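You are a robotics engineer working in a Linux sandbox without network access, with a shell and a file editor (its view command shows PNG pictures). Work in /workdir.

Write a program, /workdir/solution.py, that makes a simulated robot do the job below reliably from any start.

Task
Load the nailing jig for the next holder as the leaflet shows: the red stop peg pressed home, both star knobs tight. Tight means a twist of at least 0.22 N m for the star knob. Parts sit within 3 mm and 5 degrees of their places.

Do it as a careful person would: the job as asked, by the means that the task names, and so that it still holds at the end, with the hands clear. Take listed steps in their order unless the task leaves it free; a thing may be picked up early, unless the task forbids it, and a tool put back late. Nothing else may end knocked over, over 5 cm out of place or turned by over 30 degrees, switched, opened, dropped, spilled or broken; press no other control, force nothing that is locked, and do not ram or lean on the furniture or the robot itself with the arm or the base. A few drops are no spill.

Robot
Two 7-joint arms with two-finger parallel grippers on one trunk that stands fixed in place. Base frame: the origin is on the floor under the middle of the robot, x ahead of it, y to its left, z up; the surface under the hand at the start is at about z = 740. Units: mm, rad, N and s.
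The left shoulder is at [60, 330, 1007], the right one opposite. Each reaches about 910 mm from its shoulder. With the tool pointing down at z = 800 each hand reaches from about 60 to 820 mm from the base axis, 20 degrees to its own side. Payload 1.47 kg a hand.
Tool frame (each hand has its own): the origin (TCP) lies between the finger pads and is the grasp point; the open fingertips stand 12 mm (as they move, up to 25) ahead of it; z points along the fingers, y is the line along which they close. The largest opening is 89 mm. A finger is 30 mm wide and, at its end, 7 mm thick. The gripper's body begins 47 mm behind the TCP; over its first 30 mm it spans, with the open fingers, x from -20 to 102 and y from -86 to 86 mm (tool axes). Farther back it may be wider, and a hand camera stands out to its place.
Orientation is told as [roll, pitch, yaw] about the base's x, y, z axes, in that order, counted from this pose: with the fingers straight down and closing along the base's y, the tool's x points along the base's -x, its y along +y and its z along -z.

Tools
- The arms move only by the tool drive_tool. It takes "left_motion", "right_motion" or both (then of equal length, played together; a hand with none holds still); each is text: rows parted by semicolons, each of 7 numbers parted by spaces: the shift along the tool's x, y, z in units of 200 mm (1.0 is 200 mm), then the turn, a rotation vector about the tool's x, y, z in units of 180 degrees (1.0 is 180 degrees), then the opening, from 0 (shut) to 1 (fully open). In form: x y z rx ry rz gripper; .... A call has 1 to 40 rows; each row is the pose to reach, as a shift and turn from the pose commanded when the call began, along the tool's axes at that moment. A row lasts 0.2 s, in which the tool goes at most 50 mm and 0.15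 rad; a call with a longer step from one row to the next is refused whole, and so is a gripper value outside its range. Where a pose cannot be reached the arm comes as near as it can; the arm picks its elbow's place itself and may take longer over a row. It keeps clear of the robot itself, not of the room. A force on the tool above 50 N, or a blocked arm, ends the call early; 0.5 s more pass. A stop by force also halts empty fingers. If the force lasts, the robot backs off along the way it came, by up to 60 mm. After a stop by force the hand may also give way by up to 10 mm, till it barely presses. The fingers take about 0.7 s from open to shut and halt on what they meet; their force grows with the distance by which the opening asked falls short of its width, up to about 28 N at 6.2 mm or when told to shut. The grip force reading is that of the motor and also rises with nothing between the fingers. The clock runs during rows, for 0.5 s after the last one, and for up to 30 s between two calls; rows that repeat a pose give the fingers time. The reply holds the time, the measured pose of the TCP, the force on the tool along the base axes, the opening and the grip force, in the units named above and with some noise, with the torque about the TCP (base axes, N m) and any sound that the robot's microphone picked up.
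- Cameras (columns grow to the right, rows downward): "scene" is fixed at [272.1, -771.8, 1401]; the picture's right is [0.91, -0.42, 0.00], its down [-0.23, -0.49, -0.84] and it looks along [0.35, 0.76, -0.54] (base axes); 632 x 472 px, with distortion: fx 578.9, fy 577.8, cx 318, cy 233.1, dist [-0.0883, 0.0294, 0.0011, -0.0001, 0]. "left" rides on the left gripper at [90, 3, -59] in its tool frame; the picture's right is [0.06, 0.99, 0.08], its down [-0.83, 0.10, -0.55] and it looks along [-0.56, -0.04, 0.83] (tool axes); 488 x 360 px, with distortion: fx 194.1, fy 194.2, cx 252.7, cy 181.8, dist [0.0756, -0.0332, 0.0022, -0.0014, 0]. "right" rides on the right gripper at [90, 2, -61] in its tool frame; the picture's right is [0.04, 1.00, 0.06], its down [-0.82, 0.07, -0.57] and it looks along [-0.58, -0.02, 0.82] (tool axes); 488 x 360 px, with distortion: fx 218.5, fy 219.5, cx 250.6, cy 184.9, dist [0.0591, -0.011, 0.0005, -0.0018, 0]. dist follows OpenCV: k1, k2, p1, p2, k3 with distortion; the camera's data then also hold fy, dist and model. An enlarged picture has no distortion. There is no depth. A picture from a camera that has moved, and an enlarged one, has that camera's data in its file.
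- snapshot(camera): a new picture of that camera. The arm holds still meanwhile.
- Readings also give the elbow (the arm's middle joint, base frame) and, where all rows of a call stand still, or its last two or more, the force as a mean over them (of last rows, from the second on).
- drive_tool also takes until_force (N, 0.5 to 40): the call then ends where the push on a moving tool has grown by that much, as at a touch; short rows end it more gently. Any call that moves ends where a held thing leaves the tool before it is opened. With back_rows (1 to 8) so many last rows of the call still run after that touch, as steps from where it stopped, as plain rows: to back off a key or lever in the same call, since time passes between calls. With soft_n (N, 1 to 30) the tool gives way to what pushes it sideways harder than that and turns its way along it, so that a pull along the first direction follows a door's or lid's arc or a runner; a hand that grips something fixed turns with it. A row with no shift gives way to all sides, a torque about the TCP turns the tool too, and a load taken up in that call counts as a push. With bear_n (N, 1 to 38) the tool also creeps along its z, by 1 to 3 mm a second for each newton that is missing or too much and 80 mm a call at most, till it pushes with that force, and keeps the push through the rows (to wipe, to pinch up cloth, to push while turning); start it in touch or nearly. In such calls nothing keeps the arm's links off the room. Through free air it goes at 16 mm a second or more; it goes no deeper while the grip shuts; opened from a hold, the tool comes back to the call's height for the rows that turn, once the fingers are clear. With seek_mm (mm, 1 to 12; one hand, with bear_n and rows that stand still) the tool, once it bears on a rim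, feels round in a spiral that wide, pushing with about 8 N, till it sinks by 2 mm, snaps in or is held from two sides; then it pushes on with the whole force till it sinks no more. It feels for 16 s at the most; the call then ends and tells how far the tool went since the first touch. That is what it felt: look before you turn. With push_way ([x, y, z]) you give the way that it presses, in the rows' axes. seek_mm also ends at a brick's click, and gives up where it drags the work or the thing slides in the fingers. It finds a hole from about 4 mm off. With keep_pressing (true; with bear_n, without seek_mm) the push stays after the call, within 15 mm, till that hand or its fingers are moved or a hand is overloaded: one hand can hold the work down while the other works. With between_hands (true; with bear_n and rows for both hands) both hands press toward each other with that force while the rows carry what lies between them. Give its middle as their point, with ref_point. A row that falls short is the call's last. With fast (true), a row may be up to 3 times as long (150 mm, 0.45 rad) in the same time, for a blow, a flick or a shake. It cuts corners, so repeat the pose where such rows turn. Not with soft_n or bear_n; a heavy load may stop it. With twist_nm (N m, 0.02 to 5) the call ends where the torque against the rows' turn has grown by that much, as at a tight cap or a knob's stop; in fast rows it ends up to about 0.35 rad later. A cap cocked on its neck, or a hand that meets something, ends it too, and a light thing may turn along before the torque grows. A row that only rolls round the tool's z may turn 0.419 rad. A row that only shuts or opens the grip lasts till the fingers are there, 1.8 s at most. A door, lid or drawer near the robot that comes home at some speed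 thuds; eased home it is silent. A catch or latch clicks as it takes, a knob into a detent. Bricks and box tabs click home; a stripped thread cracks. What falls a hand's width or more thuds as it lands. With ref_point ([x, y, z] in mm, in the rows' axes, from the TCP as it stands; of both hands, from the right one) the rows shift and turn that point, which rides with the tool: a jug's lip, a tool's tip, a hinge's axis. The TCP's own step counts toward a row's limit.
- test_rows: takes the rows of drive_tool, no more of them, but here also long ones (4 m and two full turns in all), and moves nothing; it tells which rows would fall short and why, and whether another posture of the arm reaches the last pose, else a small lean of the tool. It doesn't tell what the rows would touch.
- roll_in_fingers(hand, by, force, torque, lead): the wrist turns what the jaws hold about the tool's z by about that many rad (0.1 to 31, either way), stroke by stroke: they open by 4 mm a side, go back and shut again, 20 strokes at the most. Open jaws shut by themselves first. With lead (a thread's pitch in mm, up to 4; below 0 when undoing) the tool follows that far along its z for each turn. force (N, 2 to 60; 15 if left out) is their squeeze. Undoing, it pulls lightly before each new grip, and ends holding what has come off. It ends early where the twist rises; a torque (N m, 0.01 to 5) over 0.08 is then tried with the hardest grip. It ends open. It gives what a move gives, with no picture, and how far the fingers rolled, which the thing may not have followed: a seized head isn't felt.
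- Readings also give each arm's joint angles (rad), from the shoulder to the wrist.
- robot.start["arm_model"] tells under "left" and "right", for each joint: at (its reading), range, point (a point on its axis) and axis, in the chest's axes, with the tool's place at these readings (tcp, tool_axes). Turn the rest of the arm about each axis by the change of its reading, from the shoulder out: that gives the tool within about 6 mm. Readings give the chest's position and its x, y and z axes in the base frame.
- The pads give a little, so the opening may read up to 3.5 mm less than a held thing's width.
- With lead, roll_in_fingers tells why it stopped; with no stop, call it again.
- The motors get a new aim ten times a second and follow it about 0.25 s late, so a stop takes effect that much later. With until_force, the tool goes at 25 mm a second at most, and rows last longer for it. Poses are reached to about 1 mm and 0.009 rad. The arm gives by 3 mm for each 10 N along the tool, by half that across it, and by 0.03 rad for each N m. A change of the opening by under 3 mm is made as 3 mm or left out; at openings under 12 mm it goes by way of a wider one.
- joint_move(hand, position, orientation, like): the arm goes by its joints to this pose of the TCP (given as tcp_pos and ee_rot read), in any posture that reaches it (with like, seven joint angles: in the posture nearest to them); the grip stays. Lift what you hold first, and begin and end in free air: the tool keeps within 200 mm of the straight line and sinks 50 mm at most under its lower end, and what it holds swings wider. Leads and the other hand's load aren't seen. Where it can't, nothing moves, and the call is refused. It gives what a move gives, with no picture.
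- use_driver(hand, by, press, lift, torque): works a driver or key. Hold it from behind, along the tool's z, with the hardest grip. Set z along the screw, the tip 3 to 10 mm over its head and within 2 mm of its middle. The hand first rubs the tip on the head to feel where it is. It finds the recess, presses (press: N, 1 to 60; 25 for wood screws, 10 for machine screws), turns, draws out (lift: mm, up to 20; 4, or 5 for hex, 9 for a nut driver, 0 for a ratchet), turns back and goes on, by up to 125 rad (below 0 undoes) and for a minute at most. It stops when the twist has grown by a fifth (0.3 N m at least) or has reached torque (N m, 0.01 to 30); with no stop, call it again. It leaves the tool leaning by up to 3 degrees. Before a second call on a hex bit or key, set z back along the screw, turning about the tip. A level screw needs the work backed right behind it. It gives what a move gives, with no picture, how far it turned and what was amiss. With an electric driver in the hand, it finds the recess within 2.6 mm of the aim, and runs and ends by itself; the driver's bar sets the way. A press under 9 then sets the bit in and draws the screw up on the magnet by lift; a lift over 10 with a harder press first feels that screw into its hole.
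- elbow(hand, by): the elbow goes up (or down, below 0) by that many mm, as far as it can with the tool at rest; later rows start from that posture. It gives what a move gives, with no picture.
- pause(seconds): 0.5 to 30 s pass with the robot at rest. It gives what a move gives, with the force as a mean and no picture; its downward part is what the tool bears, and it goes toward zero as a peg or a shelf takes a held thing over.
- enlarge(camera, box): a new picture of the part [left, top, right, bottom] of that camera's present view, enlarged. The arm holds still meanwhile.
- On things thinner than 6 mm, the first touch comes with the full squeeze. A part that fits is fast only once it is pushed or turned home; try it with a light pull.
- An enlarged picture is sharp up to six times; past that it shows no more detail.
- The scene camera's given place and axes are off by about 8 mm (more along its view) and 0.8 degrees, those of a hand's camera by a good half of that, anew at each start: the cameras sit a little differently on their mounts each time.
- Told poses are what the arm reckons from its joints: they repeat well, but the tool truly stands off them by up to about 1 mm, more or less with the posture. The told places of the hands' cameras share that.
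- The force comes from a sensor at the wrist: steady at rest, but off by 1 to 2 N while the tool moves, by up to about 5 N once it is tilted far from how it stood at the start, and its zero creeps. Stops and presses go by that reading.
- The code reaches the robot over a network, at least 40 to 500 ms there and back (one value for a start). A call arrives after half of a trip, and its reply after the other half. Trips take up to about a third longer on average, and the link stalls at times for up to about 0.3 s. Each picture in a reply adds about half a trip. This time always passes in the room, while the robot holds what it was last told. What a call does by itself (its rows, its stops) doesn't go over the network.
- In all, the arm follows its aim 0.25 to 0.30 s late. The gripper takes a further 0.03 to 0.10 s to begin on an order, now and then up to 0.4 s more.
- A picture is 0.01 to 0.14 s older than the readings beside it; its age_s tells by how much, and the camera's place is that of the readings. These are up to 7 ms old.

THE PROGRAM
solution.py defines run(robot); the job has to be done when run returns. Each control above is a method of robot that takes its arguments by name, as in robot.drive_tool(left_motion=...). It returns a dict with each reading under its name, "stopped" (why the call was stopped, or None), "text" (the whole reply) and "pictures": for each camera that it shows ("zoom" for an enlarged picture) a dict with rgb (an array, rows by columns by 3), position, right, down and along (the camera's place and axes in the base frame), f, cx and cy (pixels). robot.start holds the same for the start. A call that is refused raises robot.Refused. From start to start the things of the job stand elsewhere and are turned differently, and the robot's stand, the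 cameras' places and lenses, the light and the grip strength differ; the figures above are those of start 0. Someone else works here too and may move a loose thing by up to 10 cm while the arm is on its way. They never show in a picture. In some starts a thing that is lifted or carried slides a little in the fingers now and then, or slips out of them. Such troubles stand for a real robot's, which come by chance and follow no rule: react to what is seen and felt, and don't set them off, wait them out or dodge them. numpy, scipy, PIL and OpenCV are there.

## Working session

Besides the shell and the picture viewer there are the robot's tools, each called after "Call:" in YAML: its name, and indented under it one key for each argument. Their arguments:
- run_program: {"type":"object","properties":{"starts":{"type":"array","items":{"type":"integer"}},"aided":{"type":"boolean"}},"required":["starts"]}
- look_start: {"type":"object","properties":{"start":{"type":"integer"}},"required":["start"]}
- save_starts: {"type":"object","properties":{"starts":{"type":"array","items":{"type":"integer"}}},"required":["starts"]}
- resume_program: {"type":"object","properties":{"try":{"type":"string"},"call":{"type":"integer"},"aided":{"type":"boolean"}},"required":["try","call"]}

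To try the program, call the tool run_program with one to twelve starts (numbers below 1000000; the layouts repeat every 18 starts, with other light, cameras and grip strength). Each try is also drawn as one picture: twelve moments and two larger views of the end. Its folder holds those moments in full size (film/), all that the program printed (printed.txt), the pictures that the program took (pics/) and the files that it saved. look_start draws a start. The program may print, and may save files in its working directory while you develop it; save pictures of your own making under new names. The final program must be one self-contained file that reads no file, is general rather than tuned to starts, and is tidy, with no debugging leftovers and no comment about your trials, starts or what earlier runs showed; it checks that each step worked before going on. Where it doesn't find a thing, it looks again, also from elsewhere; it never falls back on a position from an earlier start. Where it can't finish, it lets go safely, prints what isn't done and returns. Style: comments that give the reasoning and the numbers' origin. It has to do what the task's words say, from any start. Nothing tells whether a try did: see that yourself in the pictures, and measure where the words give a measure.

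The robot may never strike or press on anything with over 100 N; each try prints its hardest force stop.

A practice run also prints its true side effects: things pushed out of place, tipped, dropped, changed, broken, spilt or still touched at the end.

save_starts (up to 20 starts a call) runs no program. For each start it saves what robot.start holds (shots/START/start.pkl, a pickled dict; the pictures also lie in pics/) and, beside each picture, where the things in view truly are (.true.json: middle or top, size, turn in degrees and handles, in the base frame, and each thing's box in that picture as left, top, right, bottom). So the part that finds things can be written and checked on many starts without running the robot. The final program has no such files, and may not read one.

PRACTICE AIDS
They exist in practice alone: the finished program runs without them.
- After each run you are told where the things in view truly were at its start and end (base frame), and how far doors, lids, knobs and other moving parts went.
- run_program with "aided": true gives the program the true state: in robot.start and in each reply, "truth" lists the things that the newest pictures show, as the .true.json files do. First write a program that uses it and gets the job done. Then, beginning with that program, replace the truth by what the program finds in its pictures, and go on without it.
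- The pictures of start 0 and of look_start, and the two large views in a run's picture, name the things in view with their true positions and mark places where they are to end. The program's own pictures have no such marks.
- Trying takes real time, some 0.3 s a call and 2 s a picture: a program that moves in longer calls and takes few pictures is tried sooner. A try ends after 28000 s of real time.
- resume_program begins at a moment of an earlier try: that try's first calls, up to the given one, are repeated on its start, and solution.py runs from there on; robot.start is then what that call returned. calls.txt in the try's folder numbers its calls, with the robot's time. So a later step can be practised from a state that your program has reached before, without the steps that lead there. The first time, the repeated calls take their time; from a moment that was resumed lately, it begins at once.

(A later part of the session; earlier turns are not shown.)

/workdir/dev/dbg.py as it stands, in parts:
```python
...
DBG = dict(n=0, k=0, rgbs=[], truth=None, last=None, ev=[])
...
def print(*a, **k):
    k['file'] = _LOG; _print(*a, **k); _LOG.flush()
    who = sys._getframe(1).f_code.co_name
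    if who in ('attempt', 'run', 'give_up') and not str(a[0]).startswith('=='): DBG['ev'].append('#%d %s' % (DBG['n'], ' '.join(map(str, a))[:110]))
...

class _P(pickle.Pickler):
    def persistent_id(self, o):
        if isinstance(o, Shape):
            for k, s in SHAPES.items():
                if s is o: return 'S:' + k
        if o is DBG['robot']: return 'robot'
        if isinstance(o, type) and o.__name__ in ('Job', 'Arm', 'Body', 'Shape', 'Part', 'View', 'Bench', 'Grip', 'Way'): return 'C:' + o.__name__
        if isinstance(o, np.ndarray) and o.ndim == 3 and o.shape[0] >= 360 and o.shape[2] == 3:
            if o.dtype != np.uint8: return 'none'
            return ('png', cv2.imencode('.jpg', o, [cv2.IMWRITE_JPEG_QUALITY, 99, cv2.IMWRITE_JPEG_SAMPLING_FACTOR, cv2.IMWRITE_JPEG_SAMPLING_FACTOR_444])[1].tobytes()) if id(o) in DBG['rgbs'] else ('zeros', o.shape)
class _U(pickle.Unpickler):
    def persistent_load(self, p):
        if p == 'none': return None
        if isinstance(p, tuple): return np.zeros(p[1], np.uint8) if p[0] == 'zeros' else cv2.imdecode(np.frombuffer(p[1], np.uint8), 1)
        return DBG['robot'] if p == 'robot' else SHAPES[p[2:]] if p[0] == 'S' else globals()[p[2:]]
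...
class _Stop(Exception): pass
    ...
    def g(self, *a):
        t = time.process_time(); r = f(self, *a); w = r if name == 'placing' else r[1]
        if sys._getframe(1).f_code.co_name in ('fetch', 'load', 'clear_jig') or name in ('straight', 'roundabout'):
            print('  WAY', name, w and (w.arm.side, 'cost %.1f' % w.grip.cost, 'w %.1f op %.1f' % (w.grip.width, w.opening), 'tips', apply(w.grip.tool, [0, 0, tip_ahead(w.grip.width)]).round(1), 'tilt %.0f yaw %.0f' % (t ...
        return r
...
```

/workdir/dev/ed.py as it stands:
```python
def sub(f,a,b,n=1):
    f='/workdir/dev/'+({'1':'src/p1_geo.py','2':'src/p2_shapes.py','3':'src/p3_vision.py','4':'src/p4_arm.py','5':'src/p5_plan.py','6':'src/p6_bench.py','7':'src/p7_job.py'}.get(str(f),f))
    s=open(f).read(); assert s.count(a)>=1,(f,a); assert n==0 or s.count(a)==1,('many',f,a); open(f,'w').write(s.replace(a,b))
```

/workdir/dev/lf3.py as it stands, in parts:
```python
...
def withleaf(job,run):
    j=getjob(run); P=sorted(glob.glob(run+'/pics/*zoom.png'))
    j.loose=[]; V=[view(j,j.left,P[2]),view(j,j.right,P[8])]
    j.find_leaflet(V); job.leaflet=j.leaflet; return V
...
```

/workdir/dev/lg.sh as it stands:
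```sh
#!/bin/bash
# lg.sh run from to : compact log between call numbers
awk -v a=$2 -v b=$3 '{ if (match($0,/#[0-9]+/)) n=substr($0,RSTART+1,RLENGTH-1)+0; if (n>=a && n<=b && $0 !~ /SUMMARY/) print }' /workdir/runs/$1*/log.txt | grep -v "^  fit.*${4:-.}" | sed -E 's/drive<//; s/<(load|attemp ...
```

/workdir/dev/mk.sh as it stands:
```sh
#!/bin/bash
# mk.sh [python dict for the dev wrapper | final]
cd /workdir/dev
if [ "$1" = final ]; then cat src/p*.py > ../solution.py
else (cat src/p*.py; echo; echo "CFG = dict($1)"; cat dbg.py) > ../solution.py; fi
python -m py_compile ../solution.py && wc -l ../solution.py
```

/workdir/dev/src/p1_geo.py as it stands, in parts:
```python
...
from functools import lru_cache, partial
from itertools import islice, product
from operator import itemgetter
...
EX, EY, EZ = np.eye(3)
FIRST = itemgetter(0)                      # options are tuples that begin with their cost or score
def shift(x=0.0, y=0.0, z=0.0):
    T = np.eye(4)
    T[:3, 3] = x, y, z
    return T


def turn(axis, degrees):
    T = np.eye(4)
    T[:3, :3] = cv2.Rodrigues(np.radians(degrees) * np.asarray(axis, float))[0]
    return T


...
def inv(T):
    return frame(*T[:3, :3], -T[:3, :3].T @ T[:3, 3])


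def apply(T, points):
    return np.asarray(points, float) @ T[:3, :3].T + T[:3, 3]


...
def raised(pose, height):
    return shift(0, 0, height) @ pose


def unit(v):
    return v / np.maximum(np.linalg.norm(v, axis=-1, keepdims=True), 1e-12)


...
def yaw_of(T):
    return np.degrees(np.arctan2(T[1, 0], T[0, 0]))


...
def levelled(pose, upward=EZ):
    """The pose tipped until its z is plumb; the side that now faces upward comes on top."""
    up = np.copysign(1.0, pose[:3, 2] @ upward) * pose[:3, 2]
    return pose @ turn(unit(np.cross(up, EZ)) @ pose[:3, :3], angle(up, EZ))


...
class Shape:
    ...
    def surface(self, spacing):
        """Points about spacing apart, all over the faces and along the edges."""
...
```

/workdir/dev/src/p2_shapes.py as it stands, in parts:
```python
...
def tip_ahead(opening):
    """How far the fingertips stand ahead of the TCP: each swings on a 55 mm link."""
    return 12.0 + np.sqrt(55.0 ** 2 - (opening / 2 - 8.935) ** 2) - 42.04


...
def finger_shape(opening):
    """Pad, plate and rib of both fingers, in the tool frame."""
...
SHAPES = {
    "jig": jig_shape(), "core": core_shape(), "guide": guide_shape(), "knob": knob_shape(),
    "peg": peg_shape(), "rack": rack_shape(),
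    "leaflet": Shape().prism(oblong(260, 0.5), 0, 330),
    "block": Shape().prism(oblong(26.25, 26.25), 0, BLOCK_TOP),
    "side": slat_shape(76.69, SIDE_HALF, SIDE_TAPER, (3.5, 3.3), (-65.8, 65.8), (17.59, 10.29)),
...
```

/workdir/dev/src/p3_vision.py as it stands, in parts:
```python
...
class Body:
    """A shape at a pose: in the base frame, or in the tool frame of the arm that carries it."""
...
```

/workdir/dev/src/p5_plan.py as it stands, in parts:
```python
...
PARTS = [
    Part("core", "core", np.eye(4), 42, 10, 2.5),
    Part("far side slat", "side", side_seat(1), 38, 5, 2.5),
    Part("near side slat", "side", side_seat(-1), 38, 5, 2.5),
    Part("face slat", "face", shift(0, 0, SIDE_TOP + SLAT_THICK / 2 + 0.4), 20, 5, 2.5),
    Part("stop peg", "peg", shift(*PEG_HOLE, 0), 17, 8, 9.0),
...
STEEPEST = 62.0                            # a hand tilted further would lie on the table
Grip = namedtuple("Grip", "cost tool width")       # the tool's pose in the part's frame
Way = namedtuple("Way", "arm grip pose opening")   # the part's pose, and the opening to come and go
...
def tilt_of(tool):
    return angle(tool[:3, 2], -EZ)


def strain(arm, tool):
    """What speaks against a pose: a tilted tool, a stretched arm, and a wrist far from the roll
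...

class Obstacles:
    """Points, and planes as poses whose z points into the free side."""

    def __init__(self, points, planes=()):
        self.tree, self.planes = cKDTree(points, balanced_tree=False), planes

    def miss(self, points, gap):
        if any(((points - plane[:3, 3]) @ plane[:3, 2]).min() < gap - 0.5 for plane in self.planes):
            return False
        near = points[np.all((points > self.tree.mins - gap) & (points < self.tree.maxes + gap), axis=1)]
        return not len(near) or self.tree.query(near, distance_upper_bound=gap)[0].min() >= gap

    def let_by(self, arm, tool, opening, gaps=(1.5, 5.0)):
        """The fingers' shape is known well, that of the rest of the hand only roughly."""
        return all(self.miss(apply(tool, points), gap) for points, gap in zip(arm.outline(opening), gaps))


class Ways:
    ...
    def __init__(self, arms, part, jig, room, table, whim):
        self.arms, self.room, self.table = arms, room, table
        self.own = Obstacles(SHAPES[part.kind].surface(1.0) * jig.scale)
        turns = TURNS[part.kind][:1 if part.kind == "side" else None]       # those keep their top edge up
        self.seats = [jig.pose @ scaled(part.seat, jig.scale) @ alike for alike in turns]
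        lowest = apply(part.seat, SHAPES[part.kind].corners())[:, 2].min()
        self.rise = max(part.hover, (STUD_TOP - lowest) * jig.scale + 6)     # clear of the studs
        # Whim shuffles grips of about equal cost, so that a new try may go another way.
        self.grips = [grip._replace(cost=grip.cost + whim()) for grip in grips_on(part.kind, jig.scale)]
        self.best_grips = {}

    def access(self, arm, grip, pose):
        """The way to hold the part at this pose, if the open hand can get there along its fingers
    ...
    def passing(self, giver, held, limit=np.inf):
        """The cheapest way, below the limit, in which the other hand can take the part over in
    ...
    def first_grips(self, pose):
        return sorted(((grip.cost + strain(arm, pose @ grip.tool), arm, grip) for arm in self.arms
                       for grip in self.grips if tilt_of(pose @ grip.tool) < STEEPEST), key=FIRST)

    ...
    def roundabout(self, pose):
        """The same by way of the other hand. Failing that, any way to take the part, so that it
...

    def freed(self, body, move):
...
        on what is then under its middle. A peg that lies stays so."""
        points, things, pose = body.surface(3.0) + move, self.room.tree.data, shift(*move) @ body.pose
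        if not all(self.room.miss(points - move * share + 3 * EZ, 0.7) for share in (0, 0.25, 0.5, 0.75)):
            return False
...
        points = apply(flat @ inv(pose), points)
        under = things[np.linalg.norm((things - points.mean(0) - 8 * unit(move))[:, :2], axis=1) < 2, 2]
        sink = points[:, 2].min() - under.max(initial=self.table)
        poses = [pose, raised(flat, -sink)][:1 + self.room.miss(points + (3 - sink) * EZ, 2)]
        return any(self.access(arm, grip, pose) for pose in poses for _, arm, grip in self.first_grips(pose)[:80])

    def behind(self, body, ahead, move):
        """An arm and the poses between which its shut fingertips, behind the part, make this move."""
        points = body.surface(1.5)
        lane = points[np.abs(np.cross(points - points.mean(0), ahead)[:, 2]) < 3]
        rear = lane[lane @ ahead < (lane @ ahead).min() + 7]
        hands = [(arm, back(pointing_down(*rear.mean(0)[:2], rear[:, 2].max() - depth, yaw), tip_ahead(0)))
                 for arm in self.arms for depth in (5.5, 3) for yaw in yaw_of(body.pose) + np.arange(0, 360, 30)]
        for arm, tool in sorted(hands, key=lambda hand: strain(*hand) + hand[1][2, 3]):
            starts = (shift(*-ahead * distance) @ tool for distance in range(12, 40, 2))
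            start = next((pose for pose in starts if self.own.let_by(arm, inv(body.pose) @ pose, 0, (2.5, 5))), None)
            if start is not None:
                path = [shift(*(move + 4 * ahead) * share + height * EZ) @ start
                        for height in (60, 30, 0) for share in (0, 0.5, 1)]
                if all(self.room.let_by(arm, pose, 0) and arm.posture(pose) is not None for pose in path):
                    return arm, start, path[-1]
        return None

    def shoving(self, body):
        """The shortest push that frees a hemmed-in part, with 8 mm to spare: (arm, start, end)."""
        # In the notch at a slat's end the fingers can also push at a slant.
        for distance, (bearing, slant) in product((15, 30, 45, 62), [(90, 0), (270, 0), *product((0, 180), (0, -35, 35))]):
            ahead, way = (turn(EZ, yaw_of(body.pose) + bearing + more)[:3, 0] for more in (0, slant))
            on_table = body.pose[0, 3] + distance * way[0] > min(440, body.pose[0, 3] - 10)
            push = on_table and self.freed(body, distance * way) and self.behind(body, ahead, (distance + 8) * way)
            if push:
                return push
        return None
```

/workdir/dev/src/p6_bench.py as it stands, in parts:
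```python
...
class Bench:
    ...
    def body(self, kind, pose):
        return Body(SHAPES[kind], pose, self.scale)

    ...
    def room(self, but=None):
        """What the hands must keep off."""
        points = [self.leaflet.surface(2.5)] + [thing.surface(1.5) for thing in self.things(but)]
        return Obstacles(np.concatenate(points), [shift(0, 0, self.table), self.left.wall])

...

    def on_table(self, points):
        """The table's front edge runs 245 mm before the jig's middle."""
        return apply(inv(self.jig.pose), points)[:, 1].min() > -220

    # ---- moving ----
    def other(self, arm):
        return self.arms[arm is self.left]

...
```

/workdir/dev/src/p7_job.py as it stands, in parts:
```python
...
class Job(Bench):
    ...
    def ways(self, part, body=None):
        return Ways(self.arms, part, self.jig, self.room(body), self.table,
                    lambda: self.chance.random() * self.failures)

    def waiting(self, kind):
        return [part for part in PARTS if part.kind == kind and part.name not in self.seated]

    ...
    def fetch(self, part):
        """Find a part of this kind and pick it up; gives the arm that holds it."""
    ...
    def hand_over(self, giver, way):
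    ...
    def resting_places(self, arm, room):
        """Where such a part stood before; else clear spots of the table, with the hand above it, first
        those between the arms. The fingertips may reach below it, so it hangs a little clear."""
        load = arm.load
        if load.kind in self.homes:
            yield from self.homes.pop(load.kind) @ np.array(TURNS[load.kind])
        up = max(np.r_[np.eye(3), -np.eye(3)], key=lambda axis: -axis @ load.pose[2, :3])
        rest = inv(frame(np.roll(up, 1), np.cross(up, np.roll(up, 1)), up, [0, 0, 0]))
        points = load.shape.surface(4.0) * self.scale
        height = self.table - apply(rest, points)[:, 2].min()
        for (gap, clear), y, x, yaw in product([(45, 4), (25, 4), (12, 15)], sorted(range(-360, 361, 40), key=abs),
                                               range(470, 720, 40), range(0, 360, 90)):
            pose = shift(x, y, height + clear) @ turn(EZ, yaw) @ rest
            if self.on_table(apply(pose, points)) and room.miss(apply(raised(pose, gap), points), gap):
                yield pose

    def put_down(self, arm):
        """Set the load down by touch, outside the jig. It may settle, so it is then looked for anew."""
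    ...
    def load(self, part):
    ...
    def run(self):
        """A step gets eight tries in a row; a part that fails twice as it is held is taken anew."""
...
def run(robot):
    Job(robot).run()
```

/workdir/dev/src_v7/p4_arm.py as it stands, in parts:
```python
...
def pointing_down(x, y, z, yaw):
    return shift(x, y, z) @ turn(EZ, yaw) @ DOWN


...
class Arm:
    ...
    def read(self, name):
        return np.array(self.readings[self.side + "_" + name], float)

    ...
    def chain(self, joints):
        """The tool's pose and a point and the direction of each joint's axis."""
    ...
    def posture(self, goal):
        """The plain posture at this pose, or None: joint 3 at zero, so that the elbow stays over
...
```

```bash
cd /workdir/dev; cat > x_flip.py <<'EOF'
def _instead(job):
    if not getattr(job, 'leaflet', None):
        job.leaflet = Body(SHAPES["leaflet"], job.jig.pose @ shift(0, 150, -14) @ turn(EX, -22))
    part = job.waiting('knob')[0]; arm = job.fetch(part); ways = job.ways(part)
    taker = job.other(arm)
    ways.best_grips[taker] = [(0, g) for g in ways.grips if g.width < 20]
    way = ways.passing(arm, arm.grip)[1]
    arm = job.hand_over(arm, way); job.put_down(arm)
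    DBG['ev'].append('FLIPPED')
    Job.run(job)
EOF
ls ../runs/030_start54/ck8*; grep -c RAISED ../runs/030_start54/log.txt; grep SUMMARY ../runs/030_start54/log.txt | cut -c1-200; f=$(ls ../runs/030_start54/ck8*); ./mk.sh "resume='/workdir/dev/$f', extra=open('/workdir/dev/x_flip.py').read()"; W=150 ./lg.sh 030_start54 284 292;  sed -n 284,292p ../runs/030_start54/calls.txt
```

```text
../runs/030_start54/ck8_291.pkl
2
== SUMMARY steps 14 #49 Could not seat the core: it is no longer where it was. | #402 The jig is loaded. || core 0.56/0.6/0.4; far si 0.72/0.3/0.2; near s 0.71/0.8/0.4; face s 0.60/0.7/0.3; stop p 0.5
2138 ../solution.py
 #284 t381 r go<lower [652.2 -4.9 891.4] yaw -91.4 tilt 0.1 F [-0.1 -0.1 -1.7] op 17.9 uf6 
 #285 t384 r feel<lower [651.2 -5. 874.1] yaw -91.5 tilt 0.2 F [-0.3 -1.2 3.2] op 17.9 uf6 
 #286 t386 r open_to<release [651. -4.9 874.2] yaw -91.6 tilt 0.2 F [-0.1 -0.1 0.6] op 41.6 
 #287 t388 r go<release [651.3 -4.7 910.4] yaw -91.6 tilt 0.2 F [-0.1 0.5 0.5] op 41.6 
 see #291 examine guide 0.73 at [651.3 -4.8 839.2] yaw -91.9 moved [-0.5 0.05 -0.23] [0.19 -0.11 -0.19] 
 EXAMINE #291 nail guide (array([-0.45, -1.09, 0.14]), '0.1')
== step 8 seat the left knob call #291 cpu 47
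 WAY straight ('left', 'cost 0.0', 'w 35.7 op 59.7', 'tips', array([0., 0., 4.]), 'tilt 0 yaw -84') cpu 0.2
 WAY straight ('left', 'cost 0.0', 'w 35.7 op 59.7', 'tips', array([0., 0., 4.]), 'tilt 0 yaw -61') cpu 0.2
 #292 t394 r swing<travel<park<pick [449.6 -249.9 1069.7] yaw 44.9 tilt 28.1 F [-0.1 -0.1 0.5] op 41.6 
284 386.0 s drive_tool
285 388.0 s drive_tool
286 388.0 s enlarge
287 388.1 s enlarge
288 388.2 s enlarge
289 388.3 s enlarge
290 393.9 s joint_move
291 395.6 s joint_move
292 397.0 s drive_tool
```

Call:
resume_program:
  try: "030_start54"
  call: 289

```text
start 54: the program ran to its end; ended at 413 s after 11 calls; force stops 0; side effects: jg knob0 is still touched; picture: runs/033_start54/film.png
truly, at the start (base frame, mm): side slat middle [616.0, 279.0, 772.0], turned -78.0 degrees; side slat middle [572.0, 270.0, 772.0], turned -78.0 degrees; tapered core middle [560.0, -251.0, 769.0], turned -83.0 degrees; face slat middle [661.0, 287.0, 790.0], turned -78.0 degrees; nail guide middle [689.0, -293.0, 754.0], turned -99.0 degrees; stop peg middle [476.0, 114.0, 797.0], turned 86.0 degrees; star knob middle [465.0, 6.0, 748.0], turned -91.0 degrees; star knob middle [467.0, -121.0, 748.0], turned -114.0 degrees; peg block middle [476.0, 114.0, 751.0], turned -60.0 degrees; slat stand middle [616.0, 278.0, 752.0], turned -78.0 degrees
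truly, at the end (base frame, mm): side slat middle [615.0, -3.0, 799.0], turned -87.0 degrees; side slat middle [690.0, -5.0, 799.0], turned -96.0 degrees; tapered core middle [652.0, -5.0, 787.0], turned -92.0 degrees; face slat middle [652.0, -5.0, 836.0], turned -92.0 degrees; nail guide middle [652.0, -4.0, 854.0], turned -92.0 degrees; stop peg middle [590.0, -3.0, 793.0], turned 82.0 degrees; star knob middle [466.0, 6.0, 788.0], turned -91.0 degrees; star knob middle [467.0, -121.0, 748.0], turned -114.0 degrees; peg block middle [476.0, 114.0, 751.0], turned -60.0 degrees; slat stand middle [615.0, 279.0, 752.0], turned -79.0 degrees; leaflet middle [900.0, -39.0, 880.0], turned -96.0 degrees
steps 8 calls 302 cpu 4 | CRASH n _instead
  File "solution.py", line 1689, in hand_over
    taker, meeting = way.arm, way.pose @ giver.grip.tool
                     ^^^^^^^
AttributeError: 'NoneType' object has no attribute 'arm'
```

```bash
cd /workdir/dev; python - <<'EOF'
from ed import sub
sub('x_flip.py',"    part = job.waiting('knob')[0]; arm = job.fetch(part); ways = job.ways(part)\n","""    global grips_on
    _g = grips_on; grips_on = lambda k, s: [g for g in _g(k, s) if apply(g.tool, [0, 0, tip_ahead(g.width)])[2] > 9]
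    part = job.waiting('knob')[0]; arm = job.fetch(part); grips_on = _g; ways = job.ways(part)
""")
EOF
./mk.sh "resume='/workdir/runs/030_start54/ck8_291.pkl', extra=open('/workdir/dev/x_flip.py').read()"
```

```text
2138 ../solution.py
```

Call:
resume_program:
  try: "030_start54"
  call: 289

```text
start 54: the program ran to its end; ended at 981 s after 177 calls; force stops 0; side effects: none; picture: runs/034_start54/film.png
truly, at the start (base frame, mm): side slat middle [616.0, 279.0, 772.0], turned -78.0 degrees; side slat middle [572.0, 270.0, 772.0], turned -78.0 degrees; tapered core middle [560.0, -251.0, 769.0], turned -83.0 degrees; face slat middle [661.0, 287.0, 790.0], turned -78.0 degrees; nail guide middle [689.0, -293.0, 754.0], turned -99.0 degrees; stop peg middle [476.0, 114.0, 797.0], turned 86.0 degrees; star knob middle [465.0, 6.0, 748.0], turned -91.0 degrees; star knob middle [467.0, -121.0, 748.0], turned -114.0 degrees; peg block middle [476.0, 114.0, 751.0], turned -60.0 degrees; slat stand middle [616.0, 278.0, 752.0], turned -78.0 degrees
truly, at the end (base frame, mm): side slat middle [614.0, -3.0, 799.0], turned -87.0 degrees; side slat middle [690.0, -5.0, 799.0], turned -96.0 degrees; tapered core middle [652.0, -5.0, 787.0], turned -92.0 degrees; face slat middle [652.0, -5.0, 836.0], turned -92.0 degrees; nail guide middle [652.0, -4.0, 854.0], turned -92.0 degrees; stop peg middle [590.0, -3.0, 793.0], turned 82.0 degrees; star knob middle [650.0, -78.0, 855.0], turned -38.0 degrees; star knob middle [654.0, 68.0, 855.0], turned -41.0 degrees; peg block middle [476.0, 114.0, 751.0], turned -60.0 degrees; slat stand middle [615.0, 279.0, 752.0], turned -79.0 degrees
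steps 14 calls 468 cpu 112 | FLIPPED | #468 The jig is loaded.
```

```bash
cd /workdir/dev; W=150 ./lg.sh 034_start54 300 400 | grep -v "go<scour\|swing<" | head -90
```

```text
 #300 t409 l feel<take<pick [465.7 5.6 772.5] yaw -61.2 tilt 0.0 F [-0.1 -0.1 0.3] op 59.5 uf5 
 #301 t410 l open_to<take<pick [465.6 5.7 772.4] yaw -61.2 tilt 0.1 F [-0.1 -0.3 0.5] op 35.6 
 #302 t413 l go<pick<fetch [465.3 5.7 812.6] yaw -61.2 tilt 0.0 F [0. -0.5 0.2] op 35.6 uf35 
 #303 t414 l go<travel<visit [465.5 5.5 906.6] yaw -61.2 tilt 0.1 F [0. -0.2 -0.2] op 35.6 
 #304 t416 l go<travel<visit [464.6 6.2 945.3] yaw -61.2 tilt 0.0 F [0.1 0. 0.] op 35.6 
 #306 t419 l go<hand_over<_instead [540.4 34.2 945.7] yaw 0.4 tilt 88.0 F [-0.1 0.6 -1.1] op 35.6 
 #307 t420 r open_to<hand_over<_instead [449.9 -250.3 1070.3] yaw 45.2 tilt 28.0 F [-0.1 0.2 0.3] op 41.6 
 see #310 sight knob 0.75 at [539.5 1.6 943.7] yaw 8.8 moved [0.66 0.86 0.87] [-0.09 -0.18 0.68] 
 #311 t432 r go<take<hand_over [539.3 -54.3 941.8] yaw 9.7 tilt 92.5 F [0.3 0. 0.5] op 41.6 uf5 
 see #312 sight knob 0.76 at [539.3 1. 943.8] yaw 9.9 moved [-0.17 0.2 -0.52] [0.03 -0.26 0.15] 
 #313 t434 r go<take<hand_over [539.4 -49.7 941.8] yaw 9.7 tilt 92.4 F [0.1 -0.3 0.6] op 41.6 uf5 
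 #314 t437 r feel<take<hand_over [539.1 -19.5 943.1] yaw 9.7 tilt 92.5 F [0. -0.1 0.3] op 41.6 uf5 
 #315 t439 r open_to<take<hand_over [539.1 -19.3 943.2] yaw 10.1 tilt 92.5 F [0.2 0. 0.6] op 17.2 
 #316 t440 l open_to<release<hand_over [540.1 33.7 945.1] yaw 0.4 tilt 88.0 F [-0.1 0.4 -0.9] op 49.7 
 #317 t442 l go<release<hand_over [540.2 73.4 946.] yaw 0.4 tilt 88.0 F [-0.3 0.4 -1.1] op 49.7 
 #318 t444 l go<hand_over<_instead [540.3 143.5 948.9] yaw 0.4 tilt 88.0 F [0. 0.5 -1.2] op 49.7 
 #320 t447 r go<travel<visit [539.2 -19.3 990.5] yaw 10.3 tilt 92.5 F [0.1 -0.2 0.4] op 17.2 
 #322 t456 r go<put_down<_instead [469.7 -0.1 819.6] yaw -90.3 tilt 0.2 F [-0.2 0.1 0.3] op 17.2 uf4 
 #323 t463 r feel<put_down<_instead [470. 0.4 776.8] yaw -90.3 tilt 0.2 F [-0.4 -0.2 1.] op 17.2 uf4 r30 TOUCH
 #324 t464 r open_to<release<put_down [470. 0.5 776.8] yaw -90.3 tilt 0.2 F [-0.2 0. 0.6] op 40.8 
 #325 t466 r go<release<put_down [470.1 0.2 816.9] yaw -90.3 tilt 0.2 F [-0.2 0.1 0.4] op 41.1 
== step 8 seat the left knob call #325 cpu 7
 #326 t468 r go<travel<park [469.5 -0.2 897.2] yaw -90.3 tilt 0.1 F [-0.2 0.1 0.6] op 41.1 
 see #338 scour knob 0.42 at [469.7 0.6 754.3] yaw 150.6 moved [469.74 0.6 754.28] [43.43 167.54 8.62] 
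 see #339 is_there knob 0.76 at [471. 1.7 755.1] yaw -30.2 moved [0.58 -1.61 -0.85] [-0.33 -0.41 1.18] 
 WAY straight ('left', 'cost 0.0', 'w 35.7 op 59.7', 'tips', array([0., 0., 4.]), 'tilt 0 yaw -84') cpu 0.2
 WAY straight None cpu 0.0
 #341 t502 l open_to<pick<fetch [467.7 -120.5 895.8] yaw -84.2 tilt 0.2 F [-0.1 -0.4 0.5] op 59.5 
 see #342 sight knob 0.77 at [467.2 -121.2 738.3] yaw 35.6 moved [-0.42 0.08 0.15] [-0.02 -0.02 -0.19] 
 #343 t507 l go<take<pick [466.7 -120.8 801.2] yaw -84.2 tilt 0.2 F [0. -0.2 0.4] op 59.5 uf5 
 see #345 sight knob 0.80 at [467.5 -121.7 739.] yaw 35.6 moved [-0.08 -0.56 0.63] [-0.05 -0.02 0.03] 
 #346 t510 l go<take<pick [467.9 -122. 797.3] yaw -84.2 tilt 0.2 F [0.1 -0.2 0.3] op 59.5 uf5 
 #347 t513 l feel<take<pick [467.3 -122. 767.2] yaw -84.4 tilt 0.1 F [-0.2 -0.3 0.1] op 59.5 uf5 
 #348 t514 l open_to<take<pick [467.5 -122. 767.2] yaw -84.4 tilt 0.1 F [0. -0.4 0.2] op 35.6 
 #349 t517 l go<pick<fetch [467.4 -122.1 806.9] yaw -84.4 tilt 0.1 F [0. -0.1 -0.1] op 35.6 uf35 
 WAY placing ('left', 'cost 0.0', 'w 35.7 op 59.7', 'tips', array([0., 0., 4.]), 'tilt 0 yaw -92') cpu 0.1
 #350 t518 l go<travel<visit [467.8 -122.4 901.8] yaw -84.4 tilt 0.1 F [0. 0. 0.1] op 35.6 
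 see #355 measure knob 0.78 at [654.9 68.4 873.6] yaw 28.2 moved [0.45 0.43 0.29] [0.16 -0.12 -0.04] 
 #356 t526 l go<lower [653.8 67.6 885.1] yaw -92.2 tilt 0.3 F [-0.2 -0.2 -0.5] op 35.6 uf4 
 see #360 measure knob 0.78 at [654. 68.7 857.5] yaw 27.8 moved [0.2 0.29 0.37] [-0.07 -0.09 -0.01] 
 #361 t531 l go<lower [654.5 66. 886.2] yaw -92.1 tilt 0.3 F [0.1 0.1 0.3] op 35.6 uf4 
 #362 t532 l feel<lower [654.4 66.6 879.1] yaw -92.1 tilt 0.4 F [-0.1 0.2 0.2] op 35.6 uf4 r6 TOUCH
 #363 t540 l engage<lower [655.5 68.2 877.9] yaw -3.9 tilt 0.2 F [-2.1 1.2 5.2] op 35.6 {'bear_n': 5} 
 #364 t542 l feel<engage<lower [655.5 68.2 877.9] yaw -4.1 tilt 0.1 F [-0.3 -0.2 -1.] op 35.6 uf9 r9 TOUCH
 #365 t543 l go<engage<lower [655.5 68.2 877.9] yaw -4.1 tilt 0.1 F [-0.3 0. 0.] op 35.6 
 #366 t545 l open_to<release [655.6 68. 878.2] yaw -3.6 tilt 0.2 F [0. -0.1 0.5] op 59.5 
 #367 t547 l go<release [656.1 67.5 918.5] yaw -3.6 tilt 0.2 F [0.2 -0.2 0.2] op 59.5 
== step 9 tighten the left knob call #367 cpu 29
 #369 t554 l open_to<tighten [655. 68.2 898.4] yaw -64.3 tilt 0.3 F [0.2 -0.1 0.4] op 49.7 
 #370 t555 l go<tighten [655. 68.2 898.3] yaw -64.3 tilt 0.3 F [0.3 -0.1 0.3] op 49.7 uf4 
 #371 t558 l feel<tighten [654.4 67.9 878.7] yaw -64.3 tilt 0.3 F [0.1 -0.1 0.6] op 49.7 uf4 
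 #372 t560 l open_to<tighten [654.2 67.9 878.9] yaw -64.3 tilt 0.4 F [0.2 -0.1 0.5] op 35.6 
 #373 t625 l tighten<run [653.7 67.9 875.2] yaw -14.5 tilt 0.7 F [0. -0.3 0.2] op 52.8 {'by': 25.0, 'torque': 0.33, 'lead': np.float64(1.5077145609711
 #374 t660 l tighten<run [654.3 68. 874.8] yaw 148.7 tilt 0.6 F [-0.1 0. 0.3] op 53.3 {'by': 25.0, 'torque': 0.33, 'lead': np.float64(1.50771456097118
 #375 t660 l open_to<tighten [654.3 68. 874.8] yaw 148.7 tilt 0.6 F [-0.2 0.1 0.4] op 49.1 
 #376 t662 l go<tighten [653.9 68.5 915.4] yaw 148.7 tilt 0.5 F [0. -0.1 0.] op 49.1 
 see #380 examine knob 0.71 at [654. 68.1 845.] yaw -71.9 moved [-0.88 0.06 -5.01] [0.34 -0.09 172.29] 
 EXAMINE #380 left knob (array([0.25, -0.04, 0.03]), '0.3')
== step 10 seat the right knob call #380 cpu 34
 WAY straight None cpu 0.0
 WAY roundabout ('left', 'cost 4.0', 'w 17.3 op 41.3', 'tips', array([0. , 0. , 4.3]), 'tilt 1 yaw -90') cpu 47.8
 #382 t697 l open_to<pick<fetch [471.5 1.7 896.2] yaw -90.3 tilt 0.3 F [0. -0.2 0.1] op 41.1 
 see #383 sight knob 0.73 at [470.5 1.2 755.9] yaw -90.3 moved [0.51 0.58 -0.77] [0.45 0.08 0.1] 
 #384 t702 l go<take<pick [470.3 1.4 811.6] yaw -90.3 tilt 0.4 F [-0.2 0. 0.4] op 41.1 uf5 
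 see #385 sight knob 0.72 at [470.3 0.6 756.4] yaw -90.3 moved [0.58 0.18 -0.49] [0.1 -0.37 -0.08] 
 #386 t704 l go<take<pick [469.8 0.2 807.3] yaw -90.3 tilt 0.3 F [0.2 0. 0.1] op 41.1 uf5 
 #387 t707 l feel<take<pick [470.5 0.7 776.7] yaw -90.3 tilt 0.3 F [-0.1 -0.1 0.4] op 41.1 uf5 
 #388 t709 l open_to<take<pick [470.5 0.7 776.6] yaw -90.3 tilt 0.3 F [0. 0. 0.2] op 17.2 
 #389 t711 l go<pick<fetch [470.5 0.9 817.] yaw -90.3 tilt 0.3 F [-0.1 -0.4 -0.4] op 17.2 uf35 
 WAY placing None cpu 0.0
 WAY passing ('right', 'cost 0.0', 'w 35.7 op 59.7', 'tips', array([0., 0., 4.]), 'tilt 92 yaw 173') cpu 2.8
 #390 t715 l go<travel<visit [470.1 1.1 910.8] yaw -90.3 tilt 0.3 F [0. -0.3 -0.2] op 17.2 
 #391 t717 l go<travel<visit [470.1 1. 952.3] yaw -90.3 tilt 0.3 F [-0.1 -0.1 0.] op 17.2 
 #392 RAISED joint_move [540.0, 20.615806893133506, 976.1716313836158] [470.1 1. 952.3] it found no way there; nothing moved
 #395 t724 l go<hand_over [540.2 20.6 944.7] yaw 172.0 tilt 87.8 F [0. 0.9 -1.4] op 17.2 
 #396 t725 r open_to<hand_over [450.5 -250. 1070.] yaw 44.9 tilt 28.0 F [-0.3 -0.1 0.3] op 60.1 
 see #399 sight knob 0.81 at [540.6 0.7 944.4] yaw 167.4 moved [-0.68 0.26 -0.29] [0.14 1.26 -0.5] 
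 #400 t737 r go<take<hand_over [540. -62.1 940.8] yaw 168.0 tilt 93.3 F [-0.5 -0.1 0.3] op 60.1 uf5 
```

View /workdir/runs/034_start54/film.png

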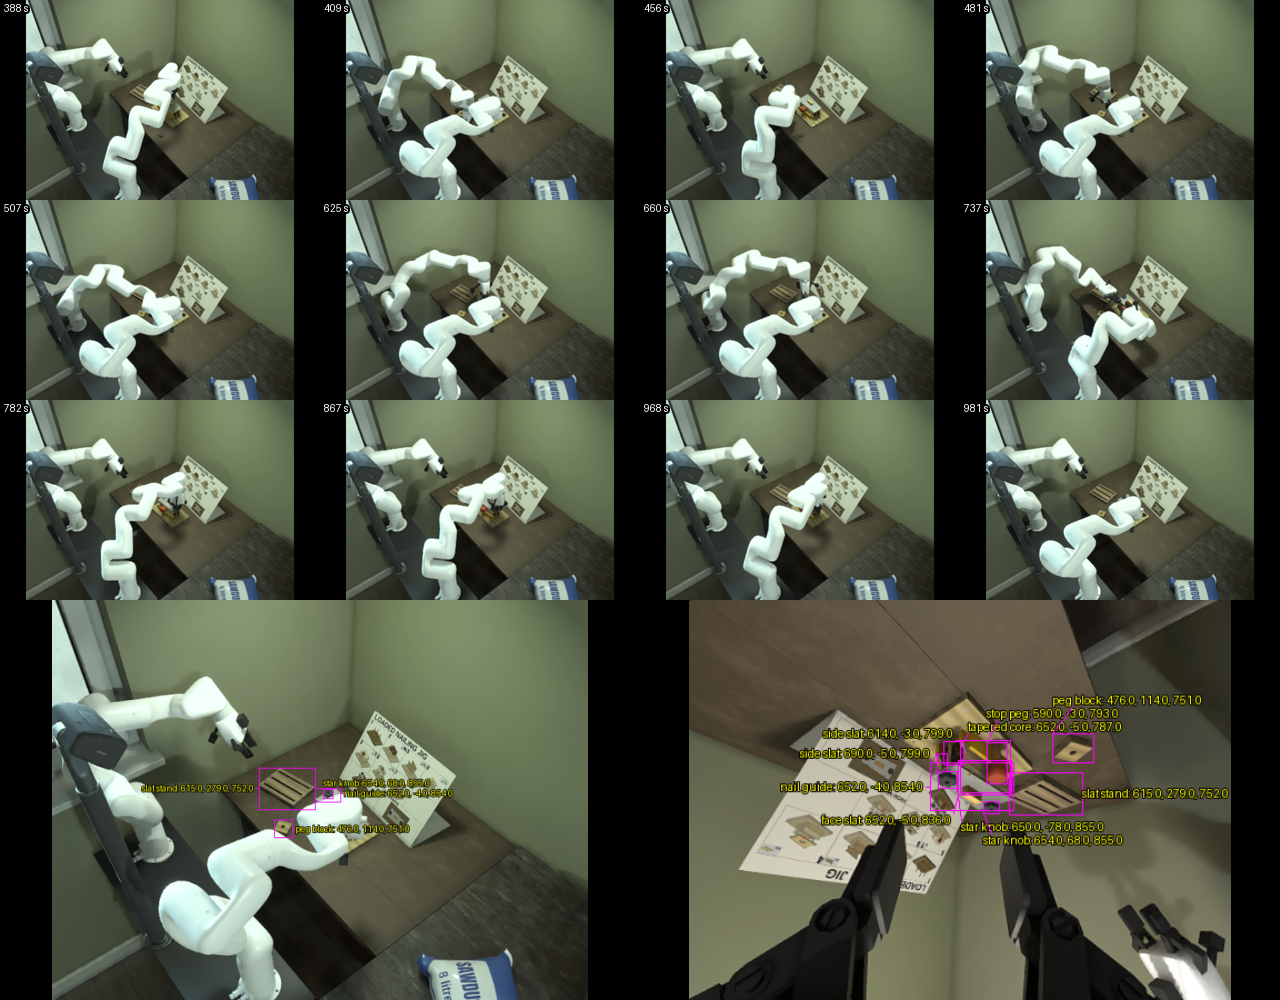

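```bash
cd /workdir/dev; cat lf3.py; ls ../runs/030_start50/ck*; W=150 ./lg.sh 030_start50 84 96;  sed -n 86,96p ../runs/030_start50/calls.txt; cat ../runs/030_start50/printed.txt | cut -c1-300
```

```text
__name__='x'
exec(open('lf.py').read())
def withleaf(job,run):
    j=getjob(run); P=sorted(glob.glob(run+'/pics/*zoom.png'))
    j.loose=[]; V=[view(j,j.left,P[2]),view(j,j.right,P[8])]
    j.find_leaflet(V); job.leaflet=j.leaflet; return V
if len(sys.argv)==1:
  ims=[]
  for run in sorted(glob.glob('/workdir/runs/02[78]*')+glob.glob('/workdir/runs/030*')):
    job=getjob(run); t=time.time(); v=withleaf(job,run)[0]
    P=job.jig.pose@shift(-480,300,4-PLATE_THICK*job.scale)@np.diag([2,-2,1,1.])
    im=cv2.warpPerspective(v.rgb,v.lens@(inv(v.camera)@P)[:3][:,[0,1,3]],(480,110),flags=cv2.INTER_LINEAR|cv2.WARP_INVERSE_MAP)
    for p in apply(np.linalg.inv(P)@job.leaflet.pose,[(x,0,0) for x in range(-260,261,13)]): cv2.circle(im,(int(p[0]*16),int(p[1]*16)),12,(255,0,0),-1,cv2.LINE_AA,4)
    cv2.putText(im,run[14:],(3,16),0,.5,(255,255,0),1); ims.append(im)
  print(time.time()-t)
  Image.fromarray(np.concatenate([np.concatenate(ims[i:i+4],1) for i in range(0,len(ims),4)])).save('a.png')
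  a=job.left
  for z in (760,800,900):
    for lean in (0,15,30):
        print(z,lean,max(x for x in range(600,1100,5) if a.posture(shift(x,100,z)@turn(EY,-lean)@pointing_down(0,0,0,60)) is not None))
../runs/030_start50/ck0_2.pkl
../runs/030_start50/ck1_41.pkl
../runs/030_start50/ck2_126.pkl
../runs/030_start50/ck2_275.pkl
../runs/030_start50/ck2_350.pkl
../runs/030_start50/ck2_374.pkl
../runs/030_start50/ck2_396.pkl
../runs/030_start50/ck2_632.pkl
../runs/030_start50/ck2_73.pkl
../runs/030_start50/ck2_93.pkl
../runs/030_start50/ck3_1219.pkl
../runs/030_start50/ck3_1432.pkl
../runs/030_start50/ck3_1462.pkl
../runs/030_start50/ck3_1585.pkl
../runs/030_start50/ck3_716.pkl
../runs/030_start50/ck3_724.pkl
../runs/030_start50/ck3_908.pkl
../runs/030_start50/ck3_982.pkl
../runs/030_start50/ckE_1828.pkl
 see #85 sight side 0.50 at [656.5 328.5 783.1] yaw 91.8 moved [0.07 0.13 0.79] [-0.37 0.3 0.09] 
 #86 t166 l go<take<pick [657.3 337.5 846.6] yaw 91.7 tilt 7.3 F [-0.3 0. 0.3] op 22.9 uf5 
 #87 t169 l feel<take<pick [656.9 332.8 816.5] yaw 91.8 tilt 7.3 F [-0.4 0.2 0.] op 22.9 uf5 
 #88 t171 l open_to<take<pick [657.2 332.7 816.7] yaw 91.7 tilt 7.3 F [-0.1 0.3 0.1] op 7.1 
 #89 t174 l go<pick<fetch [657.1 333.2 857.6] yaw 91.7 tilt 7.2 F [-0.3 0. -0.3] op 7.1 uf35 
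 WAY placing ('left', 'cost 0.6', 'w 7.2 op 31.2', 'tips', array([0.6, 9.6, 0.]), 'tilt 0 yaw -90') cpu 0.1
 #90 t176 l go<travel<visit [657. 333.1 944.8] yaw 91.8 tilt 7.2 F [0. 0.4 -0.2] op 7.1 
 #91 RAISED joint_move [699.3328578983499, 60.986543374687486, 953.0699031625903] [706.4 90.7 955.2] it has slipped out of the fingers
Could not seat the far side slat: it has slipped out of the fingers.
 #92 t182 l recover<run [707.6 93.5 955.8] yaw -111.3 tilt 1.0 F [-0.2 0.3 -0.2] op 0.0 {'seconds': 1.5} 
 #93 t185 l go<recover [706.2 93.2 981.1] yaw -111.3 tilt 1.0 F [-0.1 0.3 0.1] op 0.0 uf10 left hand out of reach, approached as far as the arm can: r
== step 2 seat the far side slat call #93 cpu 15
 #94 t190 l swing<travel<visit<scour [677.9 96.6 958.9] yaw 10.0 tilt 0.1 F [0. 0.1 0.1] op 0.0 
 #95 t191 l go<scour<stock [678. 96.4 959.2] yaw 10.0 tilt 0.1 F [-0.2 0.1 0.2] op 0.0 
86 166.0 s drive_tool
87 169.3 s drive_tool
88 170.9 s drive_tool
89 173.6 s drive_tool
90 175.7 s drive_tool
91 180.2 s joint_move
92 182.5 s pause
93 184.6 s drive_tool
94 190.3 s joint_move
95 191.4 s drive_tool
96 191.8 s enlarge
steps 3 calls 1828 cpu 488 | #91 SLIP at [706.  91. 955.] | #91 Could not seat the far side slat: it has slipped out of the fingers. | #124 Could not seat the far side slat: it is no longer where it was. | #273 Could not seat the far side slat: no hand can get at it as it lies. | #339 Could not seat
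```

```bash
cd /workdir/dev; cat > e.py <<'EOF'
s=open('src/p5_plan.py').read()
i=s.index('    def freed(self, body, move):')
s=s[:i]+'''    def freed(self, body, move):
        """Whether a hand could take the part after this move: as it stands now, or toppled flat
        on what is then under its middle. A peg that lies stays so."""
        things, pose = self.room.tree.data, shift(*move) @ body.pose
        flat = pose if body.kind == "peg" else levelled(pose, EZ - unit(move) / 2)
        points = apply(flat @ inv(body.pose), body.surface(3.0))
        under = things[np.linalg.norm((things - points.mean(0) - 8 * unit(move))[:, :2], axis=1) < 2, 2]
        sink = points[:, 2].min() - under.max(initial=self.table)
        poses = [pose, raised(flat, -sink)][:1 + self.room.miss(points + (3 - sink) * EZ, 2)]
        return any(self.access(arm, grip, pose) for pose in poses for _, arm, grip in self.first_grips(pose)[:80])

    def behind(self, body, ahead, move):
        """An arm and the poses between which its shut fingertips, behind the part, make this move
        and 8 mm more. Far out, the hand leans away from its shoulder."""
        points, tips, hands = body.surface(1.5), finger_shape(0).surface(2.5), []
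        lane = points[np.abs(np.cross(points - points.mean(0), ahead)[:, 2]) < 3]
        rear = lane[lane @ ahead < (lane @ ahead).min() + 7]
        for arm, depth, yaw, lean in product(self.arms, (5.5, 3), range(0, 360, 30), (0, 20, 40)):
            outward = unit(np.cross(rear.mean(0) - arm.shoulder, EZ))
            tool = turn(outward, lean) @ pointing_down(0, 0, 0, yaw_of(body.pose) + yaw)
            low = apply(tool, tips)
            low = low[low[:, 2] < low[:, 2].min() + depth]
            place = shift(*(rear.mean(0) - low.mean(0))[:2], rear[:, 2].max() - depth - low[:, 2].min())
            hands.append((strain(arm, place @ tool) - depth, arm, place @ tool))
        for _, arm, tool in sorted(hands, key=FIRST):
            starts = (shift(*-ahead * distance) @ tool for distance in range(12, 40, 2))
            start = next((pose for pose in starts if self.own.let_by(arm, inv(body.pose) @ pose, 0, (2.5, 5))), None)
            if start is not None:
                path = [shift(*(move + 8 * unit(move) + 4 * ahead) * share + height * EZ) @ start
                        for height in (60, 30, 0) for share in np.linspace(0, 1, 5)]
                if (all(self.room.let_by(arm, pose, 0) for pose in path)
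                        and all(arm.posture(pose) is not None for pose in path)):
                    return arm, start, path[-1]
        return None

    def shoving(self, body, on_table):
        """The shortest push that frees a part; failing that, for one that is out of reach, the push
        that brings it nearest to a shoulder: (arm, start, end)."""
        def far(move):
            return min(np.linalg.norm((body.pose[:3, 3] + move - arm.shoulder)[:2]) for arm in self.arms)
        points, pushes = body.surface(3.0) + 3 * EZ, []
        # In the notch at a slat's end the fingers can also push at a slant, or a long way.
        for distance, bearing, slant in product((15, 30, 45, 62, 120, 190), (90, 270, 0, 180), (0, -35, 35)):
            ahead, way = (turn(EZ, yaw_of(body.pose) + bearing + more)[:3, 0] for more in (0, slant))
            if ((bearing % 180 != 0) + (slant != 0) + (distance > 62) < 2 and on_table(distance * way)
                    and all(self.room.miss(points + step * way, 0.7) for step in np.linspace(distance, 5, 5))):
                pushes.append((ahead, distance * way))
        freeing = (push for push in pushes if self.freed(body, push[1]))
        nearing = [push for push in pushes if far(0) > max(far(push[1]) + 10, UPRIGHT_REACH)]
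        pushes = chain(freeing, sorted(nearing, key=lambda push: far(push[1])))
        return next(filter(None, (self.behind(body, *push) for push in pushes)), None)
'''
open('src/p5_plan.py','w').write(s)
from ed import sub
sub(1,"from itertools import islice, product","from itertools import chain, islice, product")
sub(5,"Grip = namedtuple(","UPRIGHT_REACH = 690.0                      # from the shoulder, for a hand that points down, with some to spare\nGrip = namedtuple(")
sub(5,"def shoving(self, body, on_table):","def shoving(self, body):")
sub(5,"and on_table(distance * way)\n","\n                    and (way[0] > 0.5 or on_table(self.jig, body.pose[:3, 3] + distance * way))\n")
sub(5," < 2 \n"," < 2\n")
sub(5,"self.arms, self.room, self.table = arms, room, table","self.arms, self.jig, self.room, self.table = arms, jig, room, table")
sub(6,'''    def on_table(self, points):
        """The table's front edge runs 245 mm before the jig's middle."""
        return apply(inv(self.jig.pose), points)[:, 1].min() > -220

''','')
sub(5,'''class Obstacles:''','''def on_table(jig, points):
    """The table's front edge runs 245 mm before the jig's middle."""
    return apply(inv(jig.pose), points)[..., 1].min() > -220


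class Obstacles:''')
sub(7,"self.on_table(apply(pose, points))","on_table(self.jig, apply(pose, points))")
EOF
python e.py; cat > t.py <<'EOF'
import sys; sys.argv.append('x')
exec(open('lf3.py').read())
import io
src=open('dbg.py').read(); DBG=dict(robot=None,rgbs=[]); exec(src[src.index('class _P('):src.index('class _U(')].replace("if o is DBG['robot']: return 'robot'","if o is ROBOT: return 'robot'"))
ROBOT=object()
k,n,job=U(open('/workdir/runs/030_start50/ck2_93.pkl','rb')).load()
withleaf(job,'/workdir/runs/030_start50')
for a in job.arms: a.robot=ROBOT
_P(open('/workdir/dev/ck50.pkl','wb')).dump((k,n,job))
print(job.jig.pose,job.leaflet.pose,[(b.kind,b.pose[:3,3]) for b in job.loose])
for y,yaw in ((100,-85),(0,-90)):
  b=job.body('side',shift(806,y,job.table+3.7)@turn(EZ,yaw)); 
  for it in range(5):
    w=job.ways(PARTS[1],b); t=time.time()
    way=w.roundabout(b.pose)[1]
    if way: print('takeable'); break
    p=w.shoving(b); print(b.pose[:3,3],p and (p[0].side,p[1][:3,3],p[2][:3,3],tilt_of(p[1])),time.time()-t)
    if not p: break
    d=(p[2]-p[1])[:3,3]; b.pose=shift(*d-4*unit(d))@b.pose
EOF
python t.py
```

```text
[[  0.08   1.     0.   674.42]
 [ -1.     0.08  -0.    53.79]
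 [ -0.     0.     1.   766.3 ]
 [  0.     0.     0.     1.  ]] [[  0.02   0.93   0.38 832.32]
 [ -1.     0.02   0.01 154.19]
 [ -0.    -0.38   0.93 752.09]
 [  0.     0.     0.     1.  ]] [('guide', array([ 760.06, -230.55,  748.22])), ('knob', array([ 483.27, -110.34,  748.41])), ('knob', array([515.77, -14.84, 748.37])), ('rack', array([612.07, 327.71, 748.12])), ('side', array([568.62, 326.6 , 781.98])), ('face', array([611.9 , 327.9 , 795.29])), ('peg', array([532.13, 145.26, 768.52])), ('block', array([533.8, 143.4, 748.2]))]
[806.   100.   752.61] None 33.81651210784912
[806.     0.   752.61] None 1.5757198333740234
```

```bash
cd /workdir/dev; python - <<'EOF'
from ed import sub
sub(5,'''        points, pushes = body.surface(3.0) + 3 * EZ, []
''','''        points, pushes = body.surface(3.0), []
        points = 0.85 * points + 0.15 * points.mean(0) + 3 * EZ      # it may brush along things
''')
EOF
python t.py
```

```text
[[  0.08   1.     0.   674.42]
 [ -1.     0.08  -0.    53.79]
 [ -0.     0.     1.   766.3 ]
 [  0.     0.     0.     1.  ]] [[  0.02   0.93   0.38 832.32]
 [ -1.     0.02   0.01 154.19]
 [ -0.    -0.38   0.93 752.09]
 [  0.     0.     0.     1.  ]] [('guide', array([ 760.06, -230.55,  748.22])), ('knob', array([ 483.27, -110.34,  748.41])), ('knob', array([515.77, -14.84, 748.37])), ('rack', array([612.07, 327.71, 748.12])), ('side', array([568.62, 326.6 , 781.98])), ('face', array([611.9 , 327.9 , 795.29])), ('peg', array([532.13, 145.26, 768.52])), ('block', array([533.8, 143.4, 748.2]))]
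[806.   100.   752.61] None 36.95563244819641
[806.     0.   752.61] ('right', array([807.45, -81.24, 778.25]), array([785.66, -46.11, 778.25]), np.float64(19.999999999999993)) 1.9481561183929443
[786.31  31.73 752.61] None 21.995100021362305
```

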